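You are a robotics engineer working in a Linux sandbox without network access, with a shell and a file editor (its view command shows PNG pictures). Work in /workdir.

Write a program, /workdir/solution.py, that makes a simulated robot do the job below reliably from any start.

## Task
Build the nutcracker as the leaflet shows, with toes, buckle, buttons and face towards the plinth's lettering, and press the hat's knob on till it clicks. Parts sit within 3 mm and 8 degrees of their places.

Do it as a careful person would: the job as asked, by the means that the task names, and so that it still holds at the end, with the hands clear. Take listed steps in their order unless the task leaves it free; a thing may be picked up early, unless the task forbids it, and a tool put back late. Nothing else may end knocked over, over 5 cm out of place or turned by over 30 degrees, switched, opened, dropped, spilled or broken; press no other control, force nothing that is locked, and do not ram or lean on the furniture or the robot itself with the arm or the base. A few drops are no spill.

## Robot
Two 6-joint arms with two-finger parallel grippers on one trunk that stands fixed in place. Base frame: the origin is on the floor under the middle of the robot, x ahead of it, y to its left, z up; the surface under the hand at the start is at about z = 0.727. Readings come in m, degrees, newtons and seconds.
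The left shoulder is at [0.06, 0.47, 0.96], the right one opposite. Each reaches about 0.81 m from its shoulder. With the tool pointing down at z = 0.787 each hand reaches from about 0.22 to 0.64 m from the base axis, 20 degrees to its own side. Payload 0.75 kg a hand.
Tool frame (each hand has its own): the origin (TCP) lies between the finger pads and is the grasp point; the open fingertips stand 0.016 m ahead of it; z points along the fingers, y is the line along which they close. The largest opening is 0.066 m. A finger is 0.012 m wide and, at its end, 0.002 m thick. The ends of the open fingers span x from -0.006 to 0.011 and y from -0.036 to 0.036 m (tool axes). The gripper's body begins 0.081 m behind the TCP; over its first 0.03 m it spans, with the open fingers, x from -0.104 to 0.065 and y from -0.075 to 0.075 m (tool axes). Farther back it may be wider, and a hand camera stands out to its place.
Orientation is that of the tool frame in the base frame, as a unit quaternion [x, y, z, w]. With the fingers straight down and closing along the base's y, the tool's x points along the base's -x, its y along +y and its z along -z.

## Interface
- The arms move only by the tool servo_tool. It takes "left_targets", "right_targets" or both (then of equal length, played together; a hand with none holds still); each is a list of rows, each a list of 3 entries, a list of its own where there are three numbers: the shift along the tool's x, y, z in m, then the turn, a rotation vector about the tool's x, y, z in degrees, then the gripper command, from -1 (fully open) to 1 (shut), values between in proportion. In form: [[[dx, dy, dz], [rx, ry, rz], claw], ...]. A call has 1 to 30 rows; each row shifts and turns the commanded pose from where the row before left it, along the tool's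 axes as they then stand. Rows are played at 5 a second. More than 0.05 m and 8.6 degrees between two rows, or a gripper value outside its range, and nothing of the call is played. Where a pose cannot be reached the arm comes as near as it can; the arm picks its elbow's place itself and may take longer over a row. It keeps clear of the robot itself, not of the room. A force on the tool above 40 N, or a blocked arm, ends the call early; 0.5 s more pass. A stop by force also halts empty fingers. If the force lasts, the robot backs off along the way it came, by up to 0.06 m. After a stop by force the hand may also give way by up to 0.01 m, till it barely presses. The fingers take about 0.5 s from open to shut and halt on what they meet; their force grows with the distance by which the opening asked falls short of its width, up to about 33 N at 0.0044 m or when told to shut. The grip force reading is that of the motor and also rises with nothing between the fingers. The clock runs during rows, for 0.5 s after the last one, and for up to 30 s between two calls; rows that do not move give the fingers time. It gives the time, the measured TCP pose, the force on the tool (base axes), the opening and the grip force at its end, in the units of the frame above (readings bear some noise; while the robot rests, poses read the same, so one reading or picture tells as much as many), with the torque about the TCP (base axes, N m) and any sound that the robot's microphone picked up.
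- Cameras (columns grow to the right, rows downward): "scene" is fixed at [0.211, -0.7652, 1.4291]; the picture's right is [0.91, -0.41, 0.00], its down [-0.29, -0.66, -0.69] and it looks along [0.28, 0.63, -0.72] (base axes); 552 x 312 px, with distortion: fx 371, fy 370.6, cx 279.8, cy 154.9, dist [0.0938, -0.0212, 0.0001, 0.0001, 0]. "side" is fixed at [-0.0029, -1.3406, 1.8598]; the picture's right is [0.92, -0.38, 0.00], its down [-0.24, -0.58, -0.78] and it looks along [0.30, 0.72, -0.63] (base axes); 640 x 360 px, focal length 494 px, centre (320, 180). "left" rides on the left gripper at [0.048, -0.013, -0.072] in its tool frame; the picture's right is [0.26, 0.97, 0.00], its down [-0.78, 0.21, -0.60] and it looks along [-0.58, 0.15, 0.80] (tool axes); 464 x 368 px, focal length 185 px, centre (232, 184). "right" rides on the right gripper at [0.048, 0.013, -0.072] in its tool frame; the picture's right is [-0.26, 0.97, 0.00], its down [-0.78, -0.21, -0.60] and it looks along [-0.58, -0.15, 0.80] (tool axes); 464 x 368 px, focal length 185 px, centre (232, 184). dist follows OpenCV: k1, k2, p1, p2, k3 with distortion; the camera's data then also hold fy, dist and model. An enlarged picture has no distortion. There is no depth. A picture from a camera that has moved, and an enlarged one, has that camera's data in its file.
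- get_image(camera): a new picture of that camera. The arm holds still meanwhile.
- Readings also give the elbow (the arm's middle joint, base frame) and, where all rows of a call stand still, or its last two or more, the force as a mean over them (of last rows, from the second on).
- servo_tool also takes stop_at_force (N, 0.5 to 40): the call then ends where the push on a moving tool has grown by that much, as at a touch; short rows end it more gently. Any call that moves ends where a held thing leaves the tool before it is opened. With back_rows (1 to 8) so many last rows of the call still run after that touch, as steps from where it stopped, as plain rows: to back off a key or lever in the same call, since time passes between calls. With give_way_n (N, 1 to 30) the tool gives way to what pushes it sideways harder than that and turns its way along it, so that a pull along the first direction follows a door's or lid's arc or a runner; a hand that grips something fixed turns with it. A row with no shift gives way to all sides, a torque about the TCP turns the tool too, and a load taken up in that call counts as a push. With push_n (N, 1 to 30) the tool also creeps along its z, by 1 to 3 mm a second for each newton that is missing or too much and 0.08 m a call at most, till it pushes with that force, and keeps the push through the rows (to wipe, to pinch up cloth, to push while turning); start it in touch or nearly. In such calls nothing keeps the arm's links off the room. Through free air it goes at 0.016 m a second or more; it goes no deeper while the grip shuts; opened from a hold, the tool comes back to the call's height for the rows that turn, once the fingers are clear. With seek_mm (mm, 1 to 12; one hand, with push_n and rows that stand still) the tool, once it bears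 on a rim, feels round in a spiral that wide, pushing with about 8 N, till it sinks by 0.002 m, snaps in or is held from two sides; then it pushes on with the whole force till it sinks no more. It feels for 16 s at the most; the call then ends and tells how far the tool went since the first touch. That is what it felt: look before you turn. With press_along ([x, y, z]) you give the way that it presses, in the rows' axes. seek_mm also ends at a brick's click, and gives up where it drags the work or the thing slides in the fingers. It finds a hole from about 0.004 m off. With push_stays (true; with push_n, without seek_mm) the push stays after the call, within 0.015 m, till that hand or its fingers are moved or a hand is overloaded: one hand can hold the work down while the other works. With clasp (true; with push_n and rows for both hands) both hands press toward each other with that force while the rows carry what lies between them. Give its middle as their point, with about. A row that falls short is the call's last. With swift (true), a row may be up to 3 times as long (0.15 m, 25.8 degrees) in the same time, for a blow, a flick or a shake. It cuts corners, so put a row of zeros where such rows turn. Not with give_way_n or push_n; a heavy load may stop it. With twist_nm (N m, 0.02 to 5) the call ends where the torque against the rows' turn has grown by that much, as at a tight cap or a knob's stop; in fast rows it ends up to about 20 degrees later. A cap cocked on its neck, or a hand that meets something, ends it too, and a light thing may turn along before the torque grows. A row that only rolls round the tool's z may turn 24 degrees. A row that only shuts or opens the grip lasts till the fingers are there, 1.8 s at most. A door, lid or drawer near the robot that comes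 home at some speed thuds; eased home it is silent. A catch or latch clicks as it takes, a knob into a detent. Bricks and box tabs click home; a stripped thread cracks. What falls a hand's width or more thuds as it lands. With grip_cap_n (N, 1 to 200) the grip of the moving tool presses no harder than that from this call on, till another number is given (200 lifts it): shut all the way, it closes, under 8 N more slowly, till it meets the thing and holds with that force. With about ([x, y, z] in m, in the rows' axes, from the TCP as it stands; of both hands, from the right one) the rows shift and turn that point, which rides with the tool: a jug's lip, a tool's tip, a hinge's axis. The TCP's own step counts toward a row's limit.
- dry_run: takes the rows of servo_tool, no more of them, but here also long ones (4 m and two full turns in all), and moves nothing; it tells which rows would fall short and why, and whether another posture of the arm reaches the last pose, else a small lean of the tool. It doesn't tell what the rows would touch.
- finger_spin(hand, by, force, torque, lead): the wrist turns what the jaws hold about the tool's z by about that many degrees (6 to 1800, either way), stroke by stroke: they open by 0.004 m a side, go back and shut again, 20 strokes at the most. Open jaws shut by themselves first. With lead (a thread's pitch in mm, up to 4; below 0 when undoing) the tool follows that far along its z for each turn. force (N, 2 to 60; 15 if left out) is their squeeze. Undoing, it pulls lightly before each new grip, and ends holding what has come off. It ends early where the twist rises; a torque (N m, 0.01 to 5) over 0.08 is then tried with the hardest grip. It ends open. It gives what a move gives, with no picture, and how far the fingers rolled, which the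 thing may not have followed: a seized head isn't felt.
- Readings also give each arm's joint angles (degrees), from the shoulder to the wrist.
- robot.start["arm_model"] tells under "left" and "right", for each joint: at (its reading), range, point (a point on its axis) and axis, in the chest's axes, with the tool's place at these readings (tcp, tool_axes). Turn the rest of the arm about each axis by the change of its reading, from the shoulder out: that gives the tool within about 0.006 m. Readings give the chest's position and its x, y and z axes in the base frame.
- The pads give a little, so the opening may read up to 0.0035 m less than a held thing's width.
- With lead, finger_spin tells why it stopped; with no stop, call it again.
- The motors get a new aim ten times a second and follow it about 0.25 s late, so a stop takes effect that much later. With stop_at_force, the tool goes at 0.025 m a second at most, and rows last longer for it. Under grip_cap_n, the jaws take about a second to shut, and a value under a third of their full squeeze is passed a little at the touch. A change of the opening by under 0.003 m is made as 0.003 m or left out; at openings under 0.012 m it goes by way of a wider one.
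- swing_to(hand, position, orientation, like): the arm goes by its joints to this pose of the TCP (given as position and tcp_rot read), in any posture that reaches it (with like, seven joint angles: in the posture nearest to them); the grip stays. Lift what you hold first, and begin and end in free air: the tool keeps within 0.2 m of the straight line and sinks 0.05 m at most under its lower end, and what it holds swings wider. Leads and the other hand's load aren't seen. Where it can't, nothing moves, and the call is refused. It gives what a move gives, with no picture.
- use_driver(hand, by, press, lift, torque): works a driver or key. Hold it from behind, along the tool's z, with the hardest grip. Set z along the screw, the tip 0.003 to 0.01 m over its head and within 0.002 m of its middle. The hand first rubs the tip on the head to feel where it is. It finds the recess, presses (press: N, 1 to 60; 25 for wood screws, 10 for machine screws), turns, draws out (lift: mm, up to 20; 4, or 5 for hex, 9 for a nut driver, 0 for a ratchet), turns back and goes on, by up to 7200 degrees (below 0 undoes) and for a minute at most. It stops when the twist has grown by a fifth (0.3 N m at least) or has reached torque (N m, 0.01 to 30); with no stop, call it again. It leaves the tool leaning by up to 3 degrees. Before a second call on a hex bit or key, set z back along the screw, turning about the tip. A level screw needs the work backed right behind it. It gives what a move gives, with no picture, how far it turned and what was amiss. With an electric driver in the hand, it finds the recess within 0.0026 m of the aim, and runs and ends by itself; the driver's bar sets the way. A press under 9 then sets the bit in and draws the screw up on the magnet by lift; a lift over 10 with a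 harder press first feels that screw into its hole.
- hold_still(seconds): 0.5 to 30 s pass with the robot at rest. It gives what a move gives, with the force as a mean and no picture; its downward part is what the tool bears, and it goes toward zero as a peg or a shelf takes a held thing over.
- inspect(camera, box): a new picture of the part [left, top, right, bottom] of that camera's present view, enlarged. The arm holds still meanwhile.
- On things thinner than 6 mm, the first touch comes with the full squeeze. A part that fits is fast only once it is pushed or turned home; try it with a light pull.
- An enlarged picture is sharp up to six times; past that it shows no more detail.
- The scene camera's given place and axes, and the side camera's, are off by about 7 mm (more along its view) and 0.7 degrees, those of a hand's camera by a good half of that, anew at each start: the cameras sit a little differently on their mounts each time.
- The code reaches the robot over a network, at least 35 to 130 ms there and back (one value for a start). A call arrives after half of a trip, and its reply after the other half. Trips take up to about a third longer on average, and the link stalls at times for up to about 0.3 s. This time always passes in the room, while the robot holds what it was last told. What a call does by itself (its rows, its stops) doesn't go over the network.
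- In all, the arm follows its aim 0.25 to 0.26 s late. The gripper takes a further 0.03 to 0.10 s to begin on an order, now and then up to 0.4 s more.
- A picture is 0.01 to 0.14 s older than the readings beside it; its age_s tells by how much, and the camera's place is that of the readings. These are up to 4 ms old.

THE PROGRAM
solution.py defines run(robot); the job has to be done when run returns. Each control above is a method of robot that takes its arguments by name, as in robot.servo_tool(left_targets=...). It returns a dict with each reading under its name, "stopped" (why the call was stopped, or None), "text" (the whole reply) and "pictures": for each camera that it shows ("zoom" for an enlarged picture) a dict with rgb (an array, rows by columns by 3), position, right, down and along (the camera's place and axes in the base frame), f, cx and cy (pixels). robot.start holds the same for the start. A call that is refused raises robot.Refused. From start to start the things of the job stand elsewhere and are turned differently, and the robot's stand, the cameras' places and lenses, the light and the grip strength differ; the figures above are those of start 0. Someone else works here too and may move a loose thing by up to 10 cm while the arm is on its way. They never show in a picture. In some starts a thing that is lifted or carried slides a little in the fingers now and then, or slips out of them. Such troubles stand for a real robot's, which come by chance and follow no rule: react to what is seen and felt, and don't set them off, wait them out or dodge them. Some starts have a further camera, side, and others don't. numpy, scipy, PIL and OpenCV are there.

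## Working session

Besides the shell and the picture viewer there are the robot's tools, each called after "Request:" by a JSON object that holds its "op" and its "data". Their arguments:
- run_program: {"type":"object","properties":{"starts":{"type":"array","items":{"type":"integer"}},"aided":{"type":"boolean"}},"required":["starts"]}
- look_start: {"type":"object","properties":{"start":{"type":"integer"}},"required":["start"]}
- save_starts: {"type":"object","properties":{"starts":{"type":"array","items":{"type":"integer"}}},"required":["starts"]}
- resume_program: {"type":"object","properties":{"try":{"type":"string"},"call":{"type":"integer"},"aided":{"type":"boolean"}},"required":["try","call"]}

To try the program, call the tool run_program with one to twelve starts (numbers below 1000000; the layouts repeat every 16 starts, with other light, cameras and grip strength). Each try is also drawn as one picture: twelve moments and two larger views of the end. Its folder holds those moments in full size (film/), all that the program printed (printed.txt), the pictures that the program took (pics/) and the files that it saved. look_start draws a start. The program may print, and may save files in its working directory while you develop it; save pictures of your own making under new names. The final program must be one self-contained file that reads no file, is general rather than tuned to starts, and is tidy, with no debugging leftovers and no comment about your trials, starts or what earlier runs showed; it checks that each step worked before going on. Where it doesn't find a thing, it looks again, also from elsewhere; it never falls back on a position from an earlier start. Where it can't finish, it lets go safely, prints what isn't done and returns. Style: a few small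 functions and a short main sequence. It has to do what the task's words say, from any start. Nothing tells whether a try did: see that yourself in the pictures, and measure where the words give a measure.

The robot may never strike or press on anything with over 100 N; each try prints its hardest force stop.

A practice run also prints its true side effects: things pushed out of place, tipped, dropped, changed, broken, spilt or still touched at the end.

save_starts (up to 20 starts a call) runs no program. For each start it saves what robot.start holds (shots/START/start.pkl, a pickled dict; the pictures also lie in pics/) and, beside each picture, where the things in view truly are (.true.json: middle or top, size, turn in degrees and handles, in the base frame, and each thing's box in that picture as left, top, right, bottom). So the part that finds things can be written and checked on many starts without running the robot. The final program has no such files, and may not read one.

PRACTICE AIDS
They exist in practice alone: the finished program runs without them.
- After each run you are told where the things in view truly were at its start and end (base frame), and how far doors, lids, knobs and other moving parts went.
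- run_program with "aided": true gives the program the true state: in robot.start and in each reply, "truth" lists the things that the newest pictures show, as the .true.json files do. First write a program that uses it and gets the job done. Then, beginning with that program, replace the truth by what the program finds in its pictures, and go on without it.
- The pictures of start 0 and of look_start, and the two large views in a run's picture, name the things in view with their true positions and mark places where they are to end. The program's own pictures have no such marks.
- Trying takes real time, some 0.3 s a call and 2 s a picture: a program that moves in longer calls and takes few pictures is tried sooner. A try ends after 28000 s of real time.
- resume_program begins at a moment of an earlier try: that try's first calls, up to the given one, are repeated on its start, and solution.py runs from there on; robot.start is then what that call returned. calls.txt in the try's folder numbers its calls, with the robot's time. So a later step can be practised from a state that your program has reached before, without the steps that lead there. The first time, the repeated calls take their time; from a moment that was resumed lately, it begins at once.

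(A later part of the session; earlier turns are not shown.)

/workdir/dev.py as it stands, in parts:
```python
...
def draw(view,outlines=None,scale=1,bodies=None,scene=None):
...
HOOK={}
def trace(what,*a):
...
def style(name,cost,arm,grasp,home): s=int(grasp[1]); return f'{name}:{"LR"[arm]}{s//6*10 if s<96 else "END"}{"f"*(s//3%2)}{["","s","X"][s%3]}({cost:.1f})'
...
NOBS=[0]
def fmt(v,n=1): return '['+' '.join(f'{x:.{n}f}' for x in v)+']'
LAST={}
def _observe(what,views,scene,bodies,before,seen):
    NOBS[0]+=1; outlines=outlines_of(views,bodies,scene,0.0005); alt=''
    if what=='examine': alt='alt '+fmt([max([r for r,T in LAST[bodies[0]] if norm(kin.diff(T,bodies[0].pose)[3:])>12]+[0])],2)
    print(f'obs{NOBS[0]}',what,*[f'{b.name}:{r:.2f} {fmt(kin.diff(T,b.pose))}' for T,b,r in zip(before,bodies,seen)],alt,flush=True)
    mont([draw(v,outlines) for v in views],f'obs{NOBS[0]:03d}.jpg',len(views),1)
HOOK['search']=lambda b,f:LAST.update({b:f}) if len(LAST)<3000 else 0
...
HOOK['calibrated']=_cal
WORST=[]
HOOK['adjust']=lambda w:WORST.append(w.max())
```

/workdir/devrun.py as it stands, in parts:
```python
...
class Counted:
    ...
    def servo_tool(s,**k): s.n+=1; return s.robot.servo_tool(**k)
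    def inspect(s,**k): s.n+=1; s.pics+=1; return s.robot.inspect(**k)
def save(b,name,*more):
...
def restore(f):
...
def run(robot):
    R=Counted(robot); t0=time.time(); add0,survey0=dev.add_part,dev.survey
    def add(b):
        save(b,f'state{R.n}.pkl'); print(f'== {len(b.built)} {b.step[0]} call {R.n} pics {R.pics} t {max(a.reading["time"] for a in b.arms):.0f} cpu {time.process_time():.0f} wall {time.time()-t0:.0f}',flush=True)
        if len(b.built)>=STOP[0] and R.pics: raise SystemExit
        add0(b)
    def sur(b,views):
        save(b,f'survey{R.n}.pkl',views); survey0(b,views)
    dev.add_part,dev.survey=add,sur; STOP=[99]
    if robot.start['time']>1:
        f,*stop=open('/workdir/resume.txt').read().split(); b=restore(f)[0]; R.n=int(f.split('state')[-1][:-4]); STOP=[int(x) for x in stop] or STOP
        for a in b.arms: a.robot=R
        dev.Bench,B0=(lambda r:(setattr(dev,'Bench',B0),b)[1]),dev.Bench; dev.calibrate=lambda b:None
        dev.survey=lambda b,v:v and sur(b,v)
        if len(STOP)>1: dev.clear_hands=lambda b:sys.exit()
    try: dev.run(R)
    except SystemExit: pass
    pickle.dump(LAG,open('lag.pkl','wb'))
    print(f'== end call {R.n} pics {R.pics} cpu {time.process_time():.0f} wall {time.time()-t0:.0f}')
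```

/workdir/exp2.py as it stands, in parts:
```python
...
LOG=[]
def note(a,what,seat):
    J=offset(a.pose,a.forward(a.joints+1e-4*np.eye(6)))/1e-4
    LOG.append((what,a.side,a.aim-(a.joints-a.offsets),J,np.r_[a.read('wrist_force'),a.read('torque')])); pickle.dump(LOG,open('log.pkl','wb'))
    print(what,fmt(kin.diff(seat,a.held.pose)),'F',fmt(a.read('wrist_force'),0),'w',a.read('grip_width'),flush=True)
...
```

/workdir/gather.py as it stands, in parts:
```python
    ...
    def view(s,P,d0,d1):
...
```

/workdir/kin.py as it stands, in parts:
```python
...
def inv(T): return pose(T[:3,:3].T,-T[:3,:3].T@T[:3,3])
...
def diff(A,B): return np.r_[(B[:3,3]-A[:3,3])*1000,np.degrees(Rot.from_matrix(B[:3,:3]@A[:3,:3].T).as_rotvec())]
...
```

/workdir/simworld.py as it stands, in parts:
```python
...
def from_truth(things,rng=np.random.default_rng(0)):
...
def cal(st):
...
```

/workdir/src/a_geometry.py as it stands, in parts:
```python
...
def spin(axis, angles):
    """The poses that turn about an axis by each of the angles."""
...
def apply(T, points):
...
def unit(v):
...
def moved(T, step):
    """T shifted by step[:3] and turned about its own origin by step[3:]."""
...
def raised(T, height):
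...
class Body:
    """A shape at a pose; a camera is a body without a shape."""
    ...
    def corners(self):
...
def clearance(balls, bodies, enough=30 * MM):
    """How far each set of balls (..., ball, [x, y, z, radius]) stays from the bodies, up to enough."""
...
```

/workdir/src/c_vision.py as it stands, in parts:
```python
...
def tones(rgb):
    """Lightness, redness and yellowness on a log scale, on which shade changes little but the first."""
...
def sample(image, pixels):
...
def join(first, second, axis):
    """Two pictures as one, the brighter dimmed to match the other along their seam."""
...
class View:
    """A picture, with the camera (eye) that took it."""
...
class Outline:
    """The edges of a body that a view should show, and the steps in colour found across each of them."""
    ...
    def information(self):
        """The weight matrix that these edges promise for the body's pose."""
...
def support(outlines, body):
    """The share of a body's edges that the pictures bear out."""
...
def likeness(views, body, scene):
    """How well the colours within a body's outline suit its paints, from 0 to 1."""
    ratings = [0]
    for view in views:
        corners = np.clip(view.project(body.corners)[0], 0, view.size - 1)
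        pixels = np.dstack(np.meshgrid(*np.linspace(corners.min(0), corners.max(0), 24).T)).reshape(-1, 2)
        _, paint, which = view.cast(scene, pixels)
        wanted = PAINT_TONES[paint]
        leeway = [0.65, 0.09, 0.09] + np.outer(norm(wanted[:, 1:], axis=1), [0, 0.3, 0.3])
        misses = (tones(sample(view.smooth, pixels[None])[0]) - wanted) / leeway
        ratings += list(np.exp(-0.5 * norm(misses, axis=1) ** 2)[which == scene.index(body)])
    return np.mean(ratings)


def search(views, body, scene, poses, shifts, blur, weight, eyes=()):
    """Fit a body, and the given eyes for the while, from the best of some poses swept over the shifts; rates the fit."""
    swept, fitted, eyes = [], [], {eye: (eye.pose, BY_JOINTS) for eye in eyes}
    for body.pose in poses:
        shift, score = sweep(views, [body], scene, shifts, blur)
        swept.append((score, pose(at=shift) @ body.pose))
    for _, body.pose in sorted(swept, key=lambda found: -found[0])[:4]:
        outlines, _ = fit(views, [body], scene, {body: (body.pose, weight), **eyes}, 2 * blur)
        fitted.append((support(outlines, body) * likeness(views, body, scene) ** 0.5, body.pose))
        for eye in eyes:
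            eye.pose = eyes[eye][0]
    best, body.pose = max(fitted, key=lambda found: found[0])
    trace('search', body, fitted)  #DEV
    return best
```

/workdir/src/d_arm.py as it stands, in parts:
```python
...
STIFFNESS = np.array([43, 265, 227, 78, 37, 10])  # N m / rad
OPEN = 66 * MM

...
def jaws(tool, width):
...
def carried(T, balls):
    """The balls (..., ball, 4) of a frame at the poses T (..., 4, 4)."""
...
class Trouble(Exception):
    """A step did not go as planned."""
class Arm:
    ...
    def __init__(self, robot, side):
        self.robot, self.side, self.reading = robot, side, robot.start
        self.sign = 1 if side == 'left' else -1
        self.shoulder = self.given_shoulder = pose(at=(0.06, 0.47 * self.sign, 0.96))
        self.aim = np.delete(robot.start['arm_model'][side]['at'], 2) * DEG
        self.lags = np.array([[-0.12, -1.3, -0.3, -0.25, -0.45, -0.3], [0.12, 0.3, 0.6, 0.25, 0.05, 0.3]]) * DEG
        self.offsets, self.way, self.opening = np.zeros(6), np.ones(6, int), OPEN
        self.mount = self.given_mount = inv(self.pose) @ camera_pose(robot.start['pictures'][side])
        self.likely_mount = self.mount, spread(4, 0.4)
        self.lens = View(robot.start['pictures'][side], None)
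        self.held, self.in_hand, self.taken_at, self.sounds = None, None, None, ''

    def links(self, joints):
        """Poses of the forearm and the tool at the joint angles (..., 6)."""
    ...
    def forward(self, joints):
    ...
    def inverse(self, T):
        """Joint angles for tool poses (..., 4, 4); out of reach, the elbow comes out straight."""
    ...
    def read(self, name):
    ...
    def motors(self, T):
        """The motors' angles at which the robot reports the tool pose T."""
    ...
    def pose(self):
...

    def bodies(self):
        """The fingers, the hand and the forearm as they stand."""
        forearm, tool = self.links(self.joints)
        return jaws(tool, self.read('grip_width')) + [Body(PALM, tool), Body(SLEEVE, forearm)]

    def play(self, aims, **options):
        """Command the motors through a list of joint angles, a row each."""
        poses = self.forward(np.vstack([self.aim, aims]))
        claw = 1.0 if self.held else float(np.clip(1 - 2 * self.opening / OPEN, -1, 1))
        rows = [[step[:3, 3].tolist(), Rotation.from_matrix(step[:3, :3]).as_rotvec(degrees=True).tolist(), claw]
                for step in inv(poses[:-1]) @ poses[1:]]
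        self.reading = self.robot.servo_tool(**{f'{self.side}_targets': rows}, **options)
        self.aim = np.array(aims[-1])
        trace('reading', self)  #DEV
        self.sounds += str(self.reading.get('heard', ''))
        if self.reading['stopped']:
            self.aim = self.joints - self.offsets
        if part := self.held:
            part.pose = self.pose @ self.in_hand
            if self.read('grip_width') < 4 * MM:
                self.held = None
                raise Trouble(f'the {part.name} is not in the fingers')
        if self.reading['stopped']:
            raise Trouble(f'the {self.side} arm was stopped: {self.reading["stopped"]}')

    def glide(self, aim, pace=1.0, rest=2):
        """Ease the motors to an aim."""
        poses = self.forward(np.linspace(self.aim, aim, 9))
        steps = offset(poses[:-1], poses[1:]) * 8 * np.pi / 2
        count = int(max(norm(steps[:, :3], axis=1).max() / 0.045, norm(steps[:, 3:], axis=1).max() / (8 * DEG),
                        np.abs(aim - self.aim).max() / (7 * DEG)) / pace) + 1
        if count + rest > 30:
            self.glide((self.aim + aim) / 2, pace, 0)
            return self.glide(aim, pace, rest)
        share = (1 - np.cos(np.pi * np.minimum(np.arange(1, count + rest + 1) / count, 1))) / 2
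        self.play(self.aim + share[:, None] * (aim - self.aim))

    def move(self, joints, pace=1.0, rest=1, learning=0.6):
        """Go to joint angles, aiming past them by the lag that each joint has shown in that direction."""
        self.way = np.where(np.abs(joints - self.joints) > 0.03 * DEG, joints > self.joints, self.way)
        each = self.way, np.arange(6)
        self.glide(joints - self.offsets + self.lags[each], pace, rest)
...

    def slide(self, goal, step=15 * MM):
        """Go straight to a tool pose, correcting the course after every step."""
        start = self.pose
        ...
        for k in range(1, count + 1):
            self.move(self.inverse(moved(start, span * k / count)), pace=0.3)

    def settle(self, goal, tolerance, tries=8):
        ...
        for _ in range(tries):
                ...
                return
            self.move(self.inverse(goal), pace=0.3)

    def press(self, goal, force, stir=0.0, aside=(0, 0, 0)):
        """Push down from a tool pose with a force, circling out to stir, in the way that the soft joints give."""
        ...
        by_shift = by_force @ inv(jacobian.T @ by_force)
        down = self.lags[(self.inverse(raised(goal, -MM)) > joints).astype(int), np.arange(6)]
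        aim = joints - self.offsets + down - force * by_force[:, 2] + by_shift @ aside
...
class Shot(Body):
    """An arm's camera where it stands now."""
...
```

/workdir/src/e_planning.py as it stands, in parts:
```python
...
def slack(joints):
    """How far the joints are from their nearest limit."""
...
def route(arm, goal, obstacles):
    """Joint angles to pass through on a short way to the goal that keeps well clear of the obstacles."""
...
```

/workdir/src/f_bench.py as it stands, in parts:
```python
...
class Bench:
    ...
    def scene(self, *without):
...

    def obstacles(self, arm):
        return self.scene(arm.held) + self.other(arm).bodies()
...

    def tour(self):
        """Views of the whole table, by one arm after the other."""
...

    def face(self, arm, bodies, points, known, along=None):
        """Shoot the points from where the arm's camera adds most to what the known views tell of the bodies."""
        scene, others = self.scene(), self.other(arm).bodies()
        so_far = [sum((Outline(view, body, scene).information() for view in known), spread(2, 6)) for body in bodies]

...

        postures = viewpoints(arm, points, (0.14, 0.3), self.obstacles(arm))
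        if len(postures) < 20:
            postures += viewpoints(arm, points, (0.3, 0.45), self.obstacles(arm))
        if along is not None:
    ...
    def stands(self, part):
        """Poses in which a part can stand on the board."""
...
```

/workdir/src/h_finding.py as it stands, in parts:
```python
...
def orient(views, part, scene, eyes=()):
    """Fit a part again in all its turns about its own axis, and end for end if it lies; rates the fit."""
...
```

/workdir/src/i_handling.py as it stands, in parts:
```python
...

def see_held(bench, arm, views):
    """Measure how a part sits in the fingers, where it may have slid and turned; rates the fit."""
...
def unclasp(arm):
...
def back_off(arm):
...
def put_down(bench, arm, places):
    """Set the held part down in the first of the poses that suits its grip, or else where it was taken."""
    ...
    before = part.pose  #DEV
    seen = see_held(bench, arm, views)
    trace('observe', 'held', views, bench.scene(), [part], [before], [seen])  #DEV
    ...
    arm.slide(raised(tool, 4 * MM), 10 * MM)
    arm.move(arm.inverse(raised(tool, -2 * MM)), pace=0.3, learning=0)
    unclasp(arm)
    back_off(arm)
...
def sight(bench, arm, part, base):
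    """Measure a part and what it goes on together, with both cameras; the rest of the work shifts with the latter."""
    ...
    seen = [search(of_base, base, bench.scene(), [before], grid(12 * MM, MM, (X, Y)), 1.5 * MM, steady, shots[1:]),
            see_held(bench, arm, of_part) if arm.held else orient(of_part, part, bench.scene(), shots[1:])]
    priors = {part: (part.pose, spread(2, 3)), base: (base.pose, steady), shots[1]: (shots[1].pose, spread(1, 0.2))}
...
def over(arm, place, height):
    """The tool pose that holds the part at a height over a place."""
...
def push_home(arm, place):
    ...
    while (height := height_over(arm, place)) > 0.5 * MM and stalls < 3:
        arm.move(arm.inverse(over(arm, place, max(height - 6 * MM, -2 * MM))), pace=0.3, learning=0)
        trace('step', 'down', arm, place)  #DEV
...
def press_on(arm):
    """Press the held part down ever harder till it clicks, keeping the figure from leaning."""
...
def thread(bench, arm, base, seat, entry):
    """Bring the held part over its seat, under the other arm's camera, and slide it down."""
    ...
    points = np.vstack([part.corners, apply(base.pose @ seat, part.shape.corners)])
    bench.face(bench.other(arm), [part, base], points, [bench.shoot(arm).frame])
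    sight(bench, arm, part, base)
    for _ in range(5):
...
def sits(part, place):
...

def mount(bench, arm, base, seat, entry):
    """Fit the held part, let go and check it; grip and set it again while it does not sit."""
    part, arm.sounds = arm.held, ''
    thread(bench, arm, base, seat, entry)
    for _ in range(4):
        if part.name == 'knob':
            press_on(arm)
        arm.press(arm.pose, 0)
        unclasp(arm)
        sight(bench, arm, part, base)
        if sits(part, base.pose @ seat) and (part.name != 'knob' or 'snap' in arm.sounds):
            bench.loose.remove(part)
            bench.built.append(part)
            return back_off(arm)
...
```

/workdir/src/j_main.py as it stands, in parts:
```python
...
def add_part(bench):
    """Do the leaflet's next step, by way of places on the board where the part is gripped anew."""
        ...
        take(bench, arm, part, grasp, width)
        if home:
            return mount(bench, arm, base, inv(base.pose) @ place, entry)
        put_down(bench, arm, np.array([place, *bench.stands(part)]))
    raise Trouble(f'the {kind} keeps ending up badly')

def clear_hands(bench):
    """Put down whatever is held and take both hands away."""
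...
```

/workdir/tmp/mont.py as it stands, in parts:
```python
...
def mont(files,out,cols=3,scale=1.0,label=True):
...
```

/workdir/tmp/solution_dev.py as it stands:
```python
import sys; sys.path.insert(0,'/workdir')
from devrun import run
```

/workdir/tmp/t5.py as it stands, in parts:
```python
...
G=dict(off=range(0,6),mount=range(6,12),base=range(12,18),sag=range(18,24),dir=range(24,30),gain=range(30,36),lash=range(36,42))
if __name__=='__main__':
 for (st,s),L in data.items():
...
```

```bash
cd /workdir && cp tmp/solution_dev.py solution.py && cat > tmp/ed.py <<'EOF'
def ed(f,*pairs):
    import glob
    f=glob.glob(f'/workdir/src/{f}_*.py')[0] if len(f)==1 else '/workdir/'+f; s=open(f).read()
    for a,b in zip(pairs[::2],pairs[1::2]):
        if isinstance(a,tuple):
            i=s.index(a[0]); j=s.index(a[1],i) if a[1] else len(s); s=s[:i]+b+s[j:]
        else:
            assert s.count(a)==1,(s.count(a),a); s=s.replace(a,b)
    open(f,'w').write(s)
EOF
./py - <<'EOF'
import sys; sys.path.insert(0,'tmp')
from ed import ed
ed('d',
"OPEN = 66 * MM","DRAG = np.array([0.12, 0.8, 0.45, 0.25, 0.25, 0.3]) * DEG  # how far friction keeps each joint behind its aim\nOPEN = 66 * MM",
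("        self.lags = np.array","        self.mount ="),"""        self.sag, self.drag, self.way = np.array([0, -0.5, 0, 0, -0.2, 0]) * DEG, DRAG, np.ones(6)
        self.offsets, self.opening = np.zeros(6), OPEN
""",
("    def play(","    def glide"),'''    def note(self, reading):
        """Take in the reply to a move."""
        self.reading = reading
        trace('reading', self)  #DEV
        self.sounds += str(reading.get('heard', ''))
        if reading['stopped']:
            self.aim = self.joints - self.offsets
        if part := self.held:
            part.pose = self.pose @ self.in_hand
            if self.read('grip_width') < 4 * MM:
                self.held = None
                raise Trouble(f'the {part.name} is not in the fingers')
        if reading['stopped']:
            raise Trouble(f'the {self.side} arm was stopped: {reading["stopped"]}')

    def play(self, aims):
        """Command the motors through a list of joint angles, a row each."""
        poses = self.forward(np.vstack([self.aim, aims]))
        claw = 1.0 if self.held else float(np.clip(1 - 2 * self.opening / OPEN, -1, 1))
        rows = [[step[:3, 3].tolist(), Rotation.from_matrix(step[:3, :3]).as_rotvec(degrees=True).tolist(), claw]
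                for step in inv(poses[:-1]) @ poses[1:]]
        reading = self.robot.servo_tool(**{f'{self.side}_targets': rows})
        self.aim = np.array(aims[-1])
        self.note(reading)

    def anchor(self):
        """Command the present aim outright, so that the errors of relative rows do not add up."""
        T = self.given_shoulder @ inv(self.shoulder) @ self.forward(self.aim)
        try:
            self.note(self.robot.swing_to(hand=self.side, position=T[:3, 3].tolist(),
                                          orientation=Rotation.from_matrix(T[:3, :3]).as_quat().tolist(),
                                          like=np.insert(self.aim / DEG, 2, 0).tolist()))
        except self.robot.Refused as refusal:
            trace('REFUSED', str(refusal)[:200])  #DEV
            self.play([self.aim] * 2)

''',
("        self.way = np.where","    def slide"),'''        self.way = np.where(np.abs(joints - self.joints) > 0.03 * DEG, np.sign(joints - self.joints), self.way)
        self.glide(joints - self.offsets + self.sag + self.way * self.drag, pace, 1)
        miss, before = learning * np.clip(joints - self.joints, -DEG, DEG), self.drag
        self.drag = np.clip(before + self.way * miss / 2, 0.3 * DRAG, 1.4 * DRAG)
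        self.sag = self.sag + miss - self.way * (self.drag - before)

''',
"def move(self, joints, pace=1.0, rest=1, learning=0.6):","def move(self, joints, pace=0.3, learning=0.6):",
"self.move(self.inverse(moved(start, span * k / count)), pace=0.3)","self.move(self.inverse(moved(start, span * k / count)))",
"self.move(self.inverse(goal), pace=0.3)","self.move(self.inverse(goal))\n            trace('settle', self, goal)  #DEV",
"down = self.lags[(self.inverse(raised(goal, -MM)) > joints).astype(int), np.arange(6)]","down = self.sag + np.sign(self.inverse(raised(goal, -MM)) - joints) * self.drag",
('    def bodies(self):','    def note'),'''    def bodies(self, joints):
        """The fingers, the hand and the forearm at the joint angles."""
        forearm, tool = self.links(joints)
        return jaws(tool, self.read('grip_width')) + [Body(PALM, tool), Body(SLEEVE, forearm)]

''')
ed('f',
('    def obstacles','    def tour'),'''    def obstacles(self, arm, ahead=()):
        """What an arm has to keep clear of; the other arm counts as it stands and at the tool poses ahead of it."""
        other = self.other(arm)
        postures = [other.joints, *map(other.inverse, ahead)]
        return self.scene(arm.held) + [body for joints in postures for body in other.bodies(joints)]

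    def travel(self, arm, joints):
        if joints is PARK and np.abs(joints - arm.joints).max() < 3 * DEG:
            return
        for stop in route(arm, joints, self.obstacles(arm)):
            arm.move(stop, pace=1, learning=0)
        arm.anchor()

    def shoot(self, arm):
        other = self.other(arm)
        return Shot(arm, other.bodies(other.joints))

''',
"def face(self, arm, bodies, points, known, along=None):","def face(self, arm, bodies, points, known, along=None, ahead=()):",
"scene, others = self.scene(), self.other(arm).bodies()","scene, others, obstacles = self.scene(), self.shoot(arm).in_the_way, self.obstacles(arm, ahead)",
"(0.14, 0.3), self.obstacles(arm))","(0.14, 0.3), obstacles)","(0.3, 0.45), self.obstacles(arm))","(0.3, 0.45), obstacles)")
ed('c',
"""        misses = (tones(sample(view.smooth, pixels[None])[0]) - wanted) / leeway
        ratings += list(np.exp(-0.5 * norm(misses, axis=1) ** 2)[which == scene.index(body)])
""","""        colours = sample(view.smooth, pixels[None])[0]
        alike, glare = np.exp(-0.5 * norm((tones(colours) - wanted) / leeway, axis=1) ** 2), colours[:, 0] > 245
        ratings += list(np.maximum(alike, 0.5 * glare)[which == scene.index(body)])
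""")
ed('i',
"see_held(bench, arm, of_part) if arm.held else orient(of_part, part, bench.scene(), shots[1:])]","track(bench, arm, part, of_part)]",
('def see_held','    axes ='),'''def track(bench, arm, part, views):
    """Measure a part that may have slid and turned between the fingers; rates the fit."""
    tool = arm.pose
''',
"seen = see_held(bench, arm, views)","seen = track(bench, arm, part, views)",
"-2 * MM)), pace=0.3, learning=0)\n    unclasp","-2 * MM)), learning=0)\n    unclasp",
"-2 * MM))), pace=0.3, learning=0)","-2 * MM))), learning=0)",
"    bench.face(bench.other(arm), [part, base], points, [bench.shoot(arm).frame])\n",
"    ahead = [over(arm, base.pose @ seat, height) for height in (0, entry / 2)]\n    bench.face(bench.other(arm), [part, base], points, [bench.shoot(arm).frame], ahead=ahead)\n",
('def mount',None),'''def mount(bench, arm, base, seat, entry):
    """Fit the held part, let go and look at it; tells whether it sits."""
    part, arm.sounds = arm.held, ''
    thread(bench, arm, base, seat, entry)
    if part.name == 'knob':
        press_on(arm)
    arm.press(arm.pose, 0)
    unclasp(arm)
    back_off(arm)
    bench.face(bench.other(arm), [part, base], part.corners, [bench.shoot(arm).frame])
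    sight(bench, arm, part, base)
    return sits(part, base.pose @ seat) and (part.name != 'knob' or 'snap' in arm.sounds)
''',
"[over(arm, base.pose @ seat, height) for height in (0, entry / 2)]","[over(arm, base.pose @ seat, height) @ pose(at=-back * Z) for height, back in ((entry / 2, 0), (0, 0), (0, BACK))]")
ed('j',"""        if home:
            return mount(bench, arm, base, inv(base.pose) @ place, entry)
        put_down(bench, arm, np.array([place, *bench.stands(part)]))
""","""        if not home:
            put_down(bench, arm, np.array([place, *bench.stands(part)]))
        elif mount(bench, arm, base, inv(base.pose) @ place, entry):
            bench.loose.remove(part)
            return bench.built.append(part)
""")
ed('dev.py',"    mont([draw(v,outlines) for v in views]","    if 'keep' in HOOK: HOOK['keep'](f'obs{NOBS[0]:03d}.pkl',what,views,bodies,before)\n    mont([draw(v,outlines) for v in views]",
"WORST=[]","""import copyreg
NAMED={**SHAPES,'PLINTH':PLINTH,'BOARD':BOARD,'LEAFLET':LEAFLET,'PALM':PALM,'SLEEVE':SLEEVE,'STAND':STAND.shape,'UNSEEN':UNSEEN.shape,**{f'J{i}':s for i,(_,s) in enumerate(JAWS)}}
def named(n): return NAMED[n]
copyreg.pickle(Shape,lambda s:(named,(next(k for k,v in NAMED.items() if v is s),)))
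def mkview(png,f,c,eye): return View(dict(rgb=cv2.imdecode(png,1),f=f,cx=c[0]+.5,cy=c[1]+.5),eye)
copyreg.pickle(View,lambda v:(mkview,(cv2.imencode('.png',np.uint8(v.rgb))[1],v.f,v.centre,None),{'eye':v.eye}))
HOOK['settle']=lambda a,g:print('  settle',fmt(kin.diff(g,a.pose)[:3]),flush=True)
WORST=[]""")
ed('devrun.py',"    def inspect(","    def swing_to(s,**k): s.n+=1; return s.robot.swing_to(**k)\n    def inspect(",
"        add0(b)","        HOOK['keep']=lambda n,*m:save(b,n,*m); add0(b)")
EOF
./py -c "
from devrun import *
b=restore('runs/022_start4/state89.pkl')[0]; b.board.shape=BOARD; b.fixtures[1].shape=LEAFLET; save(b,'tmp/x.pkl'); b=restore('tmp/x.pkl')[0]; print(b.arms[0].lens.size, os.path.getsize('tmp/x.pkl'))"
```

```text
[464 368] 510965
```

Request:
{"op": "run_program", "data": {"starts": [4]}}

```text
start 4: the program ran to its end; ended at 1495 s after 962 calls; force stops 0; side effects: none; picture: runs/026_start4/film.png
truly, at the start (base frame, m): green plinth middle [0.393, 0.0, 0.806], turned 3.0 degrees; black boot middle [0.277, 0.145, 0.764], turned 130.0 degrees; white leg middle [0.377, 0.155, 0.763], turned 170.0 degrees; black boot middle [0.232, 0.254, 0.764], turned -166.0 degrees; white leg middle [0.561, -0.053, 0.763], turned 159.0 degrees; belted coat skirt middle [0.427, 0.218, 0.761], turned -82.0 degrees; red chest middle [0.573, -0.175, 0.777], turned -87.0 degrees; red arm middle [0.44, -0.362, 0.77], turned 8.0 degrees; red arm middle [0.614, -0.329, 0.77], turned -135.0 degrees; painted head middle [0.456, -0.181, 0.769], turned 88.0 degrees; tall black hat middle [0.529, 0.035, 0.768], turned 30.0 degrees; blue drum middle [0.306, 0.292, 0.761], turned -133.0 degrees; gold hat knob middle [0.399, -0.21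, 0.755], turned -82.0 degrees; grey project board middle [0.413, 0.014, 0.737], turned -82.0 degrees; nutcracker leaflet middle [0.807, -0.126, 0.864], turned -67.0 degrees
truly, at the end (base frame, m): green plinth middle [0.395, -0.001, 0.806], turned 4.0 degrees; black boot middle [0.38, 0.001, 0.794], turned 0.0 degrees; white leg middle [0.381, 0.008, 0.835], turned 111.0 degrees; black boot middle [0.409, 0.003, 0.794], turned 4.0 degrees; white leg middle [0.409, 0.01, 0.835], turned 133.0 degrees; belted coat skirt middle [0.395, 0.009, 0.872], turned 5.0 degrees; red chest middle [0.395, 0.009, 0.912], turned 7.0 degrees; red arm middle [0.356, 0.005, 0.911], turned -176.0 degrees; red arm middle [0.433, 0.014, 0.911], turned -130.0 degrees; painted head middle [0.395, 0.006, 0.96], turned 5.0 degrees; tall black hat middle [0.394, 0.009, 1.0], turned 53.0 degrees; blue drum middle [0.452, -0.022, 0.783], turned -100.0 degrees; gold hat knob middle [0.394, 0.009, 1.029], turned -139.0 degrees
-0.0 -0.3] 
  near [-1.3 -0.5 12.6 0.2 0.2 -0.2] F [-0 0 0]
  near [0.5 1.0 14.5 0.1 -0.4 0.1] F [3 -5 -0]
  down [0.1 -0.4 9.4 0.0 -0.1 -0.2] F [-1 2 -1]
  down [0.5 -0.7 6.2 0.0 -0.1 -0.2] F [-0 -0 2]
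  down [0.7 -1.0 2.9 -0.1 -0.1 -0.2] F [1 -0 2]
  down [0.8 -0.8 -0.1 -0.0 -0.1 -0.1] F [4 -6 -0]
obs60 sight hat:0.60 [0.1 0.0 -0.3 0.0 0.4 -0.0] head:0.53 [-0.1 -0.0 0.2 0.4 0.7 1.8] 
SITS hat [0.3 -0.6 -0.4 -0.6 -0.2 -0.0]
== 10 knob call 790 pics 210 t 1220 cpu 178 wall 1514
obs61 examine knob:0.68 [0.2 -0.9 2.4 1.7 0.9 -0.2] alt [0.00]
plan knob:R30s(2.3) home
obs62 resting knob:0.72 [0.6 -1.4 -0.7 0.6 0.1 0.0] 
obs63 resting knob:0.67 [-0.5 0.7 -0.4 0.1 0.0 -0.0] 
grip 0.016 0.0148 33.4
obs64 sight knob:0.50 [0.1 1.1 -0.3 1.1 1.1 0.0] hat:0.63 [0.3 -0.5 0.4 0.3 -0.2 0.0] 
obs65 sight knob:0.49 [0.2 0.1 -0.1 -0.1 -0.2 0.2] hat:0.62 [0.3 0.1 -0.2 -0.0 0.2 0.0] 
  near [0.5 0.2 11.8 0.2 -0.1 -0.1] F [6 7 2]
  near [0.2 0.0 7.2 0.1 0.0 0.1] F [-0 -1 2]
  down [-0.5 0.0 3.0 0.2 -0.2 0.1] F [6 8 1]
  down [0.1 1.1 0.8 0.5 -0.1 -0.2] F [1 2 6]
press 2 [-0.9 -0.4 0.5] [2.2 4.1 1.6]
press 4 [-0.9 -0.5 0.4] [4.2 6.3 4.9]
press 6 [-1.0 -0.9 0.2] [3.3 3.6 4.9]
SOUND 'snap'
press 8 [-1.9 -2.6 -0.7] [0.2 0.6 1.9]
obs66 sight knob:0.55 [1.2 1.8 -0.4 0.0 -0.2 0.0] hat:0.59 [-1.4 -0.7 0.1 -0.0 -0.0 -0.0] 
SITS knob [0.0 -0.2 -0.0 -0.3 -0.3 -0.0]
== 11 drum call 852 pics 226 t 1309 cpu 191 wall 1651
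obs67 examine drum:0.66 [-0.9 -0.6 0.4 -1.9 1.9 -0.1] alt [0.00]
plan drum:L40(3.8) rest
obs68 resting drum:0.61 [0.2 1.4 0.4 -0.2 0.5 -0.0] 
obs69 resting drum:0.54 [0.1 -0.2 0.1 -0.5 0.1 0.1] 
grip 0.032 0.0304 33.1
obs70 held drum:0.54 [0.5 -0.3 -0.1 0.3 -0.0 -0.0] 
obs71 examine drum:0.58 [0.2 -0.9 -0.4 0.2 0.1 0.0] alt [0.00]
plan drum:R40f(0.7) home
obs72 resting drum:0.68 [0.3 -0.6 0.2 0.0 -0.2 -0.0] 
obs73 resting drum:0.66 [-0.4 0.0 -0.2 -0.3 0.7 0.0] 
grip 0.032 0.0304 33.1
obs74 sight drum:0.64 [-0.8 -0.3 0.3 -0.8 -0.4 0.0] plinth:0.57 [0.9 -0.3 1.3 0.4 -0.5 0.3] 
obs75 sight drum:0.66 [0.0 0.0 -0.0 0.1 -0.0 -0.0] plinth:0.57 [-0.2 -0.2 -0.1 0.0 -0.0 -0.1] 
  near [-0.4 -0.1 11.9 -0.1 0.4 -0.1] F [-4 -2 1]
  near [0.3 0.5 10.2 0.3 -0.1 0.4] F [2 1 2]
  down [0.5 -0.7 4.6 0.1 -0.4 -0.0] F [1 0 2]
  down [-0.2 -0.4 0.5 0.1 -0.0 0.0] F [-4 -4 3]
obs76 sight drum:0.62 [0.6 0.5 -0.7 -0.6 -0.1 -0.0] plinth:0.53 [1.0 0.3 0.1 -0.6 -0.1 0.4] 
SITS drum [0.2 0.0 0.0 0.1 -0.4 -0.0]
The nutcracker is built and its knob has clicked.
== end call 962 pics 247 cpu 213 wall 1847
```

```bash
cd /workdir && cat > tmp/short.py <<'EOF'
import sys,re,glob
import numpy as np
for d in sorted(sum((glob.glob(f'/workdir/runs/{a}*') for a in sys.argv[1:]),[])):
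    print('#####',d[14:]); out=''
    for l in open(d+'/printed.txt').read().splitlines():
        V=[np.array(v.split(),float) for v in re.findall(r'\[([-\d. ]+)\]',l)]; w=l.split()
        big=lambda v,t,r:''.join([f'(d{np.linalg.norm(v[:3]):.0f})'*int(np.linalg.norm(v[:3])>t),f'(r{np.linalg.norm(v[3:]):.0f})'*int(np.linalg.norm(v[3:])>r)])
        R=[x[2:] for x in re.findall(r':(\d\.\d\d)',l)]
        if l.startswith('=='): out+=f'\n{w[1]} {w[2]} w{w[-1]}:' if w[1]!='end' else '\n'+l
        elif l.startswith('obs'):
            n=w[0][3:]
            if w[1]=='examine': out+=f' E{n}={R[0]}'+(f'/{V[1][0]*100:.0f}' if len(V)>1 and V[1][0] else '')+big(V[0],4,6)
            elif w[1]=='sight': out+=f' S{n}={R[0]}{big(V[0],2.5,3)},{R[1]}{big(V[1],2,2)}'
            else: out+=f' {w[1][0]}{R[0]}{big(V[0],2.5,3)}'
        elif w[0]=='plan': out+=' '+w[1].split(':')[1]+('' if w[2]=='home' else '>'+w[2])
        elif w[0]=='settle': out+='.'
        elif w[0]=='grip': out+='' if abs(float(w[1])-.0013-float(w[2]))<.0015 else f' grip{w[1]}/{w[2]}'
        elif w[0]=='near': out+=f' n{np.linalg.norm(V[0][:2]):.1f}'
        elif w[0]=='down': out+='v'
        elif w[0]=='stir': out+=f'~{V[0][2]:.0f}'
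        elif w[0]=='press': out+='p'
        elif w[0]=='SITS': out+=f' SITS{np.linalg.norm(V[0][:3]):.1f}/{np.linalg.norm(V[0][3:]):.1f}'
        elif w[0]=='calibrated': out+=' '.join(w[:5])
        elif w[0]=='work': out+=f' work{w[1]}'+big(np.r_[V[0],0,0,0],2,9)
        else: out+=' '+l[:150]
    print(out)
EOF
./py tmp/short.py 026
```

```text
##### 026_start4
calibrated 0.0 18 of 18 work0.655 survey leg69 chest66 knob65 leg63 arm61 boot61 hat58 boot56 skirt56 head53 arm48 drum45 cpu 37
0 boot w172: E1=70/59 L20f(0.6) r31 r35 S4=46(r17),56 S5=47(r4),56 n0.7 n0.4vvvvvvvvvvvvvvvvvvvv S6=34,56 SITS0.4/1.9
1 boot w346: E7=66/62 L10(0.8) r56 r55 S10=45(d4),61 S11=42,62 n0.7 n0.3vvvvvvvvvvvvv S12=50,64 SITS0.3/1.2
2 leg w474: E13=75 L20(0.6) r76 r63.. S16=68,58 S17=67,63 n0.8 n0.1vvvvvvvvvvvvv S18=72,61 SITS0.2/0.0
3 leg w598: E19=78 R30(1.1) r71 r71 S22=68,56 S23=69,56 n1.7 n0.7vvvvvvvvvv S24=71,53 SITS0.2/0.0
4 skirt w713: E25=51/47 L10f(0.6) r60 r55.. S28=45,53 S29=51,54 n0.6 n0.7vvv S30=54,52 SITS1.2/0.6
5 chest w837: E31=63/62(r180) R10(3.0) r64 r52 S34=44(d4),52(r3) S35=44,55 n2.7 n0.4v~2v S36=49,36(d2) SITS1.1/1.6
6 arm w972: E37=55 R10fs(2.1) r53 r52 S40=57,52 S41=58,55 n0.3 n0.2vvvvvvvvvv S42=61,54 SITS0.4/0.3
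7 arm w1095: E43=54 R30s(2.6) r65 r65 S46=58,58 S47=59,61 n0.5 n0.4vv~50vvvvvvvvvvvv S48=53,59 SITS0.6/0.4
8 head w1292: E49=66/52(r57) R30(0.5) r58 r58 S52=55,59 S53=54,61 n0.6 n0.3vvv S54=48,52 SITS1.2/0.6
9 hat w1404: E55=69 L30(1.1) r65 r59.. S58=66,45(r3) S59=64,46 n1.4 n1.1vvvv S60=60,53 SITS0.8/0.6
10 knob w1514: E61=68 R30s(2.3) r72 r67 S64=50,63 S65=49,62 n0.5 n0.2vvppp SOUND 'snap'p S66=55,59 SITS0.2/0.4
11 drum w1651: E67=66 L40(3.8)>rest r61 r54 h54 E71=58 R40f(0.7) r68 r66 S74=64,57 S75=66,57 n0.4 n0.6vv S76=62,53 SITS0.2/0.4 The nutcracker is built and its knob has clicked.
== end call 962 pics 247 cpu 213 wall 1847
```

View /workdir/runs/026_start4/film.png

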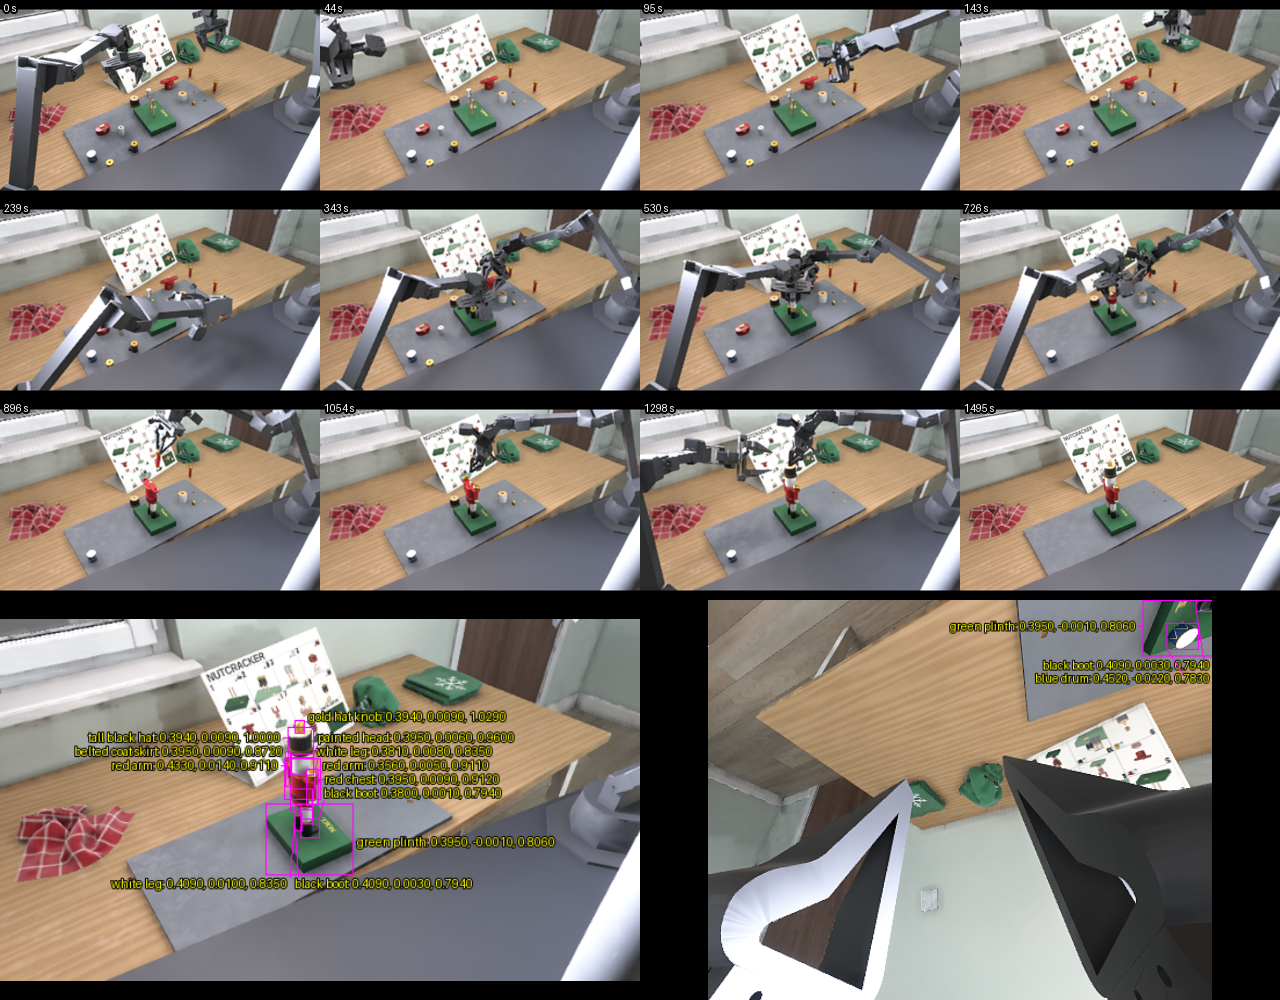

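```bash
cd /workdir && ./py tmp/ob.py 026 4 0.8 25 31 5:01 6:01 36:23 49
```

```text
(no output)
```

View /workdir/tmp/o.jpg

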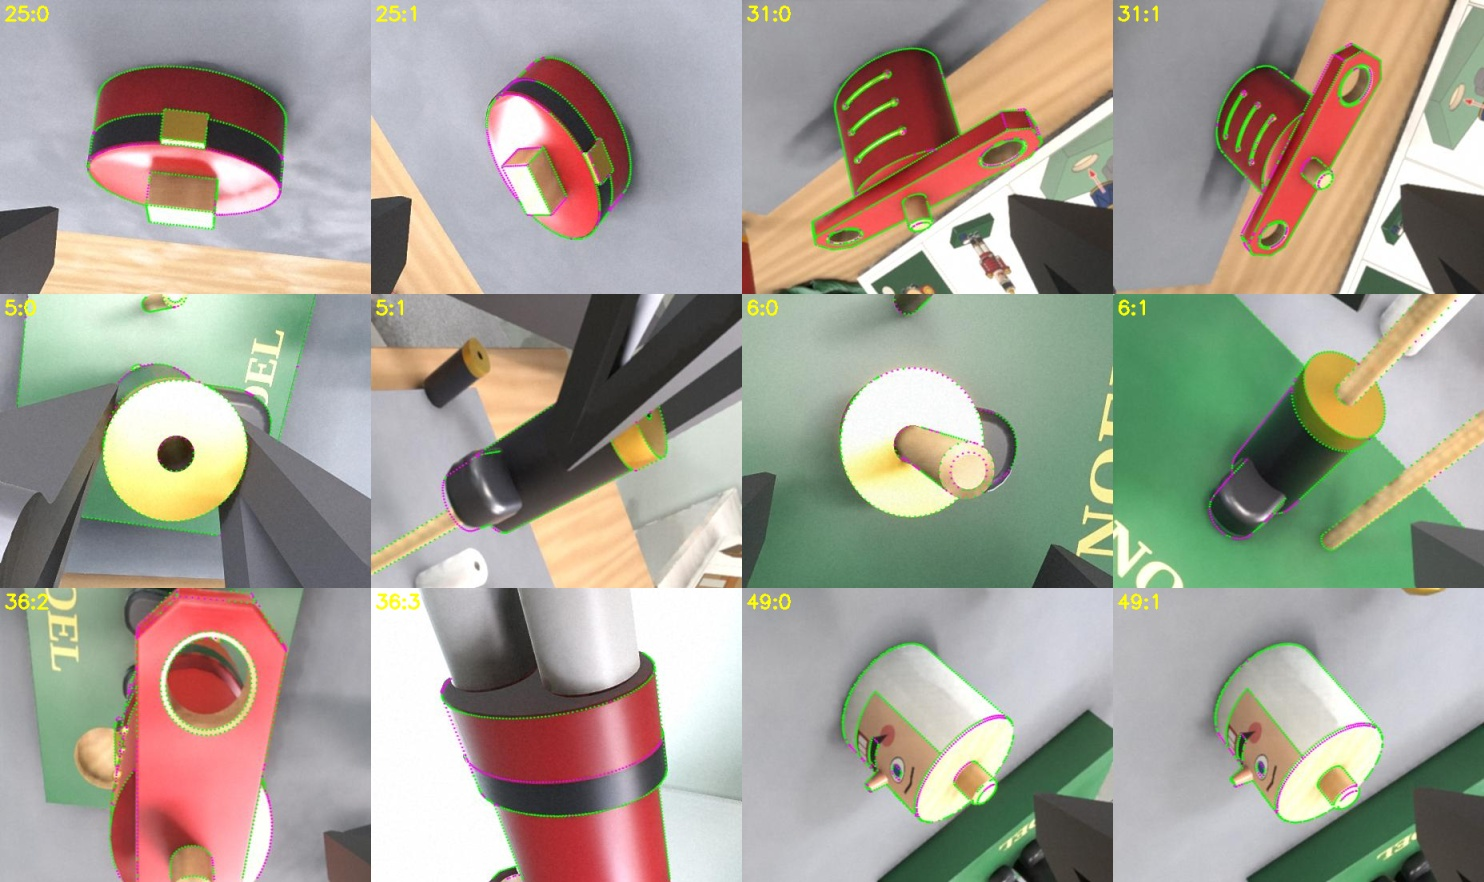

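```bash
cd /workdir && ./py - <<'EOF'
import sys; sys.path.insert(0,'tmp')
from ed import ed
ed('c',"""        fitted.append((support(outlines, body) * likeness(views, body, scene) ** 0.5, body.pose))
""","""        edges = sum(outline.plainness.sum() for outline in outlines)
        fitted.append((support(outlines, body) * likeness(views, body, scene) ** 0.5, edges, body.pose))
""","""    best, body.pose = max(fitted, key=lambda found: found[0])
""","""    par = max(rating for rating, *_ in fitted) / 2
    best, _, body.pose = max(fitted, key=lambda found: (found[0] - par) * found[1])
""")
ed('dev.py',"[max([r for r,T in LAST[bodies[0]] if norm(kin.diff(T,bodies[0].pose)[3:])>12]+[0])]","[altof(bodies[0])]",
"def _observe(","""def altof(b):
    F=LAST[b]; par=max(f[0] for f in F)/2
    return max([(r-par)*e for r,e,T in F if norm(kin.diff(T,b.pose)[3:])>12]+[0])/max((r-par)*e for r,e,T in F)
def _observe(""")
ed('f',"sum((Outline(view, body, scene).information() for view in known)","sum((4 * Outline(view, body, scene).information() for view in known)")
EOF
cat > tmp/dry.py <<'EOF'
"""picture-free dry run: dry.py [-v] [-j jitter] starts"""
import dev
from simworld import *
class Dry:
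    class Refused(Exception): pass
    def __init__(s,b): s.b=b; s.t=0; s.n=0
    def reply(s,a,T,w=None):
        r=dict(a.reading); r.update({f'{a.side}_position':T[:3,3],f'{a.side}_tcp_rot':Rotation.from_matrix(T[:3,:3]).as_quat(),'stopped':None,'heard':'snap','time':s.t}); s.n+=1
        if w is not None: r[f'{a.side}_grip_width']=w
        return r
    def servo_tool(s,**k):
        (key,rows),=k.items(); a=s.b.arms[key[0]=='r']; T=pose(Rotation.from_quat(a.read('tcp_rot')).as_matrix(),a.read('position')); Q=[]
        for d,r,c in rows:
            assert norm(d)<.05 and norm(r)<8.6,(d,r); T=T@pose(np.array(r)*DEG,d); Q.append(a.motors(T))
        Q=np.array(Q); s.low=min(getattr(s,'low',9),slack(Q).min()); s.t+=len(rows)*.2+.6
        return s.reply(a,T,2*WAISTS[a.held.name][2]*MM if a.held else (1-c)/2*OPEN)
    def swing_to(s,hand,position,orientation,like): s.t+=.9; return s.reply(s.b.arms[hand[0]=='r'],pose(Rotation.from_quat(orientation).as_matrix(),position))
def stub():
    dev.search=lambda views,body,scene,poses,*a,**k:(setattr(body,'pose',poses[0]),.6)[1]; dev.fit=lambda *a:([],None); Shot.close_up=lambda s,*a:s.frame; dev.DRAG=np.zeros(6)
    for h in 'observe step settle grip press SITS reading'.split(): HOOK[h]=lambda *a:0
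    HOOK['plan']=lambda *a:print(style(*a)+('' if a[-1] else '>'),end=' ',flush=True) if VERB or a[1]>6 or not a[-1] else 0
def world(st,jit=0,seed=0):
    b,views,tr=cal(st); L,pl,bo=from_truth(tr); C=b.board.pose@inv(bo.pose); rng=np.random.default_rng(seed)
    for q in L:
        p=min([p for p in b.loose if p.name==q.name],key=lambda p:norm(p.middle-q.middle))
        if q.pose[2,2]>.99: p.pose=C@q.pose
    if jit:
        D=moved(b.plinth.pose,np.r_[rng.normal(0,.004,2),0,0,0,rng.normal(0,.01)])@inv(b.plinth.pose)
        for p in b.loose+[b.plinth,b.board]: p.pose=D@p.pose
        for p in b.loose:
            if p.name not in KEYED: p.pose=p.pose@spin(Z,rng.uniform(0,6.3))
    if jit>1:
        p=b.plinth if rng.random()<.5 else b.loose[rng.integers(12)]; T=p.pose
        for _ in range(300):
            p.pose=moved(T,np.r_[unit(rng.normal(0,1,2))*rng.uniform(.03,.1),0,0,0,rng.uniform(-.5,.5)])
            if clearance(carried(raised(p.pose,.015),p.shape.balls),b.scene(p)[2:])>.015 and (np.abs(apply(inv(b.board.pose),p.corners))[:,:2]<BOARD.half[:2]).all() and p.corners[:,2].min()>b.board.pose[2,3]-.004: print('moved',p.name,end=' '); break
        else: p.pose=T
    R=Dry(b)
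    for a in b.arms: a.robot=R; a.aim=a.joints-a.offsets; a.sag=a.drag=np.zeros(6); a.way=np.ones(6); a.held=None
    return b,R
VERB='-v' in sys.argv
if __name__=='__main__':
    stub(); A=[a for a in sys.argv[1:] if a[0]!='-']; jit=sum(a=='-j' for a in sys.argv)
    for a in A:
        st,_,seed=a.partition(':'); print(a,f'L{int(st)%16}',end=': '); b,R=world(int(st),jit,int(seed or 0)); t0=time.time()
        try:
            while len(b.built)<12: add_part(b)
            clear_hands(b)
        except Trouble as e: print('TROUBLE',len(b.built),e,end=' ')
        print(f'| t{R.t:.0f} n{R.n} low{R.low/DEG:.0f} cpu{time.time()-t0:.0f}',flush=True)
EOF
(timeout 550 ./py tmp/dry.py 0 18 19 5 22 23 > tmp/a.txt 2>&1 & timeout 550 ./py tmp/dry.py 24 26 29 30 31 > tmp/b.txt 2>&1; wait); cat tmp/a.txt tmp/b.txt
```

```text
0 L0: knob:R70fX(11.7) | t1047 n600 low-1 cpu161
18 L2: boot:L80fs(5.0)> TROUBLE 5 no grasp takes the chest to its place | t485 n296 low3 cpu80
19 L3: boot:L100fs(9.9)> boot:L60s(5.3)> chest:R40(6.0)> | t1176 n697 low0 cpu177
5 L5: boot:L40(4.0)> leg:L50s(6.7)> skirt:L50(8.4)> head:R100f(6.4)> 24 L8: leg:L50fX(18.6) arm:R30(4.4)> knob:L100fs(15.0)> knob:L70X(11.4) | t1161 n674 low2 cpu178
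26 L10: chest:R0f(4.5)> knob:R80fX(14.0) drum:L20(3.3)> | t1103 n656 low-4 cpu163
29 L13: skirt:R50X(17.8)> | t1029 n618 low1 cpu148
```

```bash
cd /workdir && cat > tmp/p2.py <<'EOF'
sys_argv=__import__('sys').argv; from tmp.dry import *
stub()
for st in STATES:
    b,R=world(st); out=[]
    for p in b.loose:
        if p.pose[2,2]<.98 or p.name=='knob':
            g=clearance(np.c_[p.corners,np.zeros(len(p.corners))],[b.board,b.table]); out.append(f'{p.name} t{np.degrees(np.arccos(p.pose[2,2])):.0f} gap{g*1000:.1f} z{(p.corners[:,2].min()-b.board.pose[2,3])*1000:.0f}')
    print(st%16,'; '.join(out))
import cProfile,pstats
b,R=world(0); pr=cProfile.Profile(); pr.enable()
for i in range(3): add_part(b)
pr.disable(); pstats.Stats(pr).sort_stats('cumtime').print_stats(14)
EOF
./py tmp/p2.py | cut -c1-170 | grep -v '^$'
```

```text
0 knob t90 gap0.2 z0
1 knob t88 gap-0.3 z-0
4 knob t0 gap-0.0 z-0
5 leg t92 gap-1.3 z-13; knob t89 gap0.6 z0; head t88 gap-0.0 z-12; drum t91 gap0.4 z-11
2 skirt t22 gap0.7 z-10; knob t89 gap0.2 z-0; boot t88 gap-15.2 z-27
3 knob t90 gap0.3 z0; boot t90 gap-1.4 z-13
6 boot t89 gap0.2 z-11; knob t87 gap-0.6 z-1
7 knob t91 gap-0.1 z-1
8 knob t90 gap-0.1 z-0
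9 knob t91 gap0.4 z0
10 knob t90 gap0.2 z-0
11 knob t89 gap0.5 z0
12 knob t89 gap-2.7 z-3
13 leg t89 gap-0.6 z-12; knob t87 gap0.1 z-0
14 leg t91 gap-0.3 z-12; knob t91 gap0.5 z0; head t89 gap-4.2 z-16; drum t90 gap-0.6 z-12
15 knob t88 gap0.3 z0; skirt t31 gap0.4 z-11; leg t89 gap-0.8 z-13; boot t87 gap-0.8 z-13
         6916419 function calls (6904852 primitive calls) in 39.338 seconds
   Ordered by: cumulative time
   List reduced from 386 to 14 due to restriction <14>
   ncalls  tottime  percall  cumtime  percall filename:lineno(function)
        3    0.000    0.000   39.338   13.113 /workdir/src/j_main.py:5(add_part)
       12    0.000    0.000   35.209    2.934 /workdir/src/f_bench.py:71(face)
     3129    0.012    0.000   28.887    0.009 /workdir/src/c_vision.py:43(through)
       12    0.038    0.003   24.559    2.047 /workdir/src/e_planning.py:43(viewpoints)
        3    0.000    0.000   19.045    6.348 /workdir/src/i_handling.py:170(mount)
     3129    0.013    0.000   18.197    0.006 /workdir/dev.py:98(<lambda>)
     3129   18.184    0.006   18.184    0.006 {imencode}
        3    0.000    0.000   17.163    5.721 /workdir/src/h_finding.py:140(examine)
     3129    0.033    0.000   10.609    0.003 /workdir/dev.py:97(mkview)
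        3    0.000    0.000    9.799    3.266 /workdir/src/i_handling.py:140(thread)
      199    0.003    0.000    9.676    0.049 {built-in method builtins.min}
      675    0.011    0.000    9.672    0.014 /workdir/src/f_bench.py:76(doubt)
```

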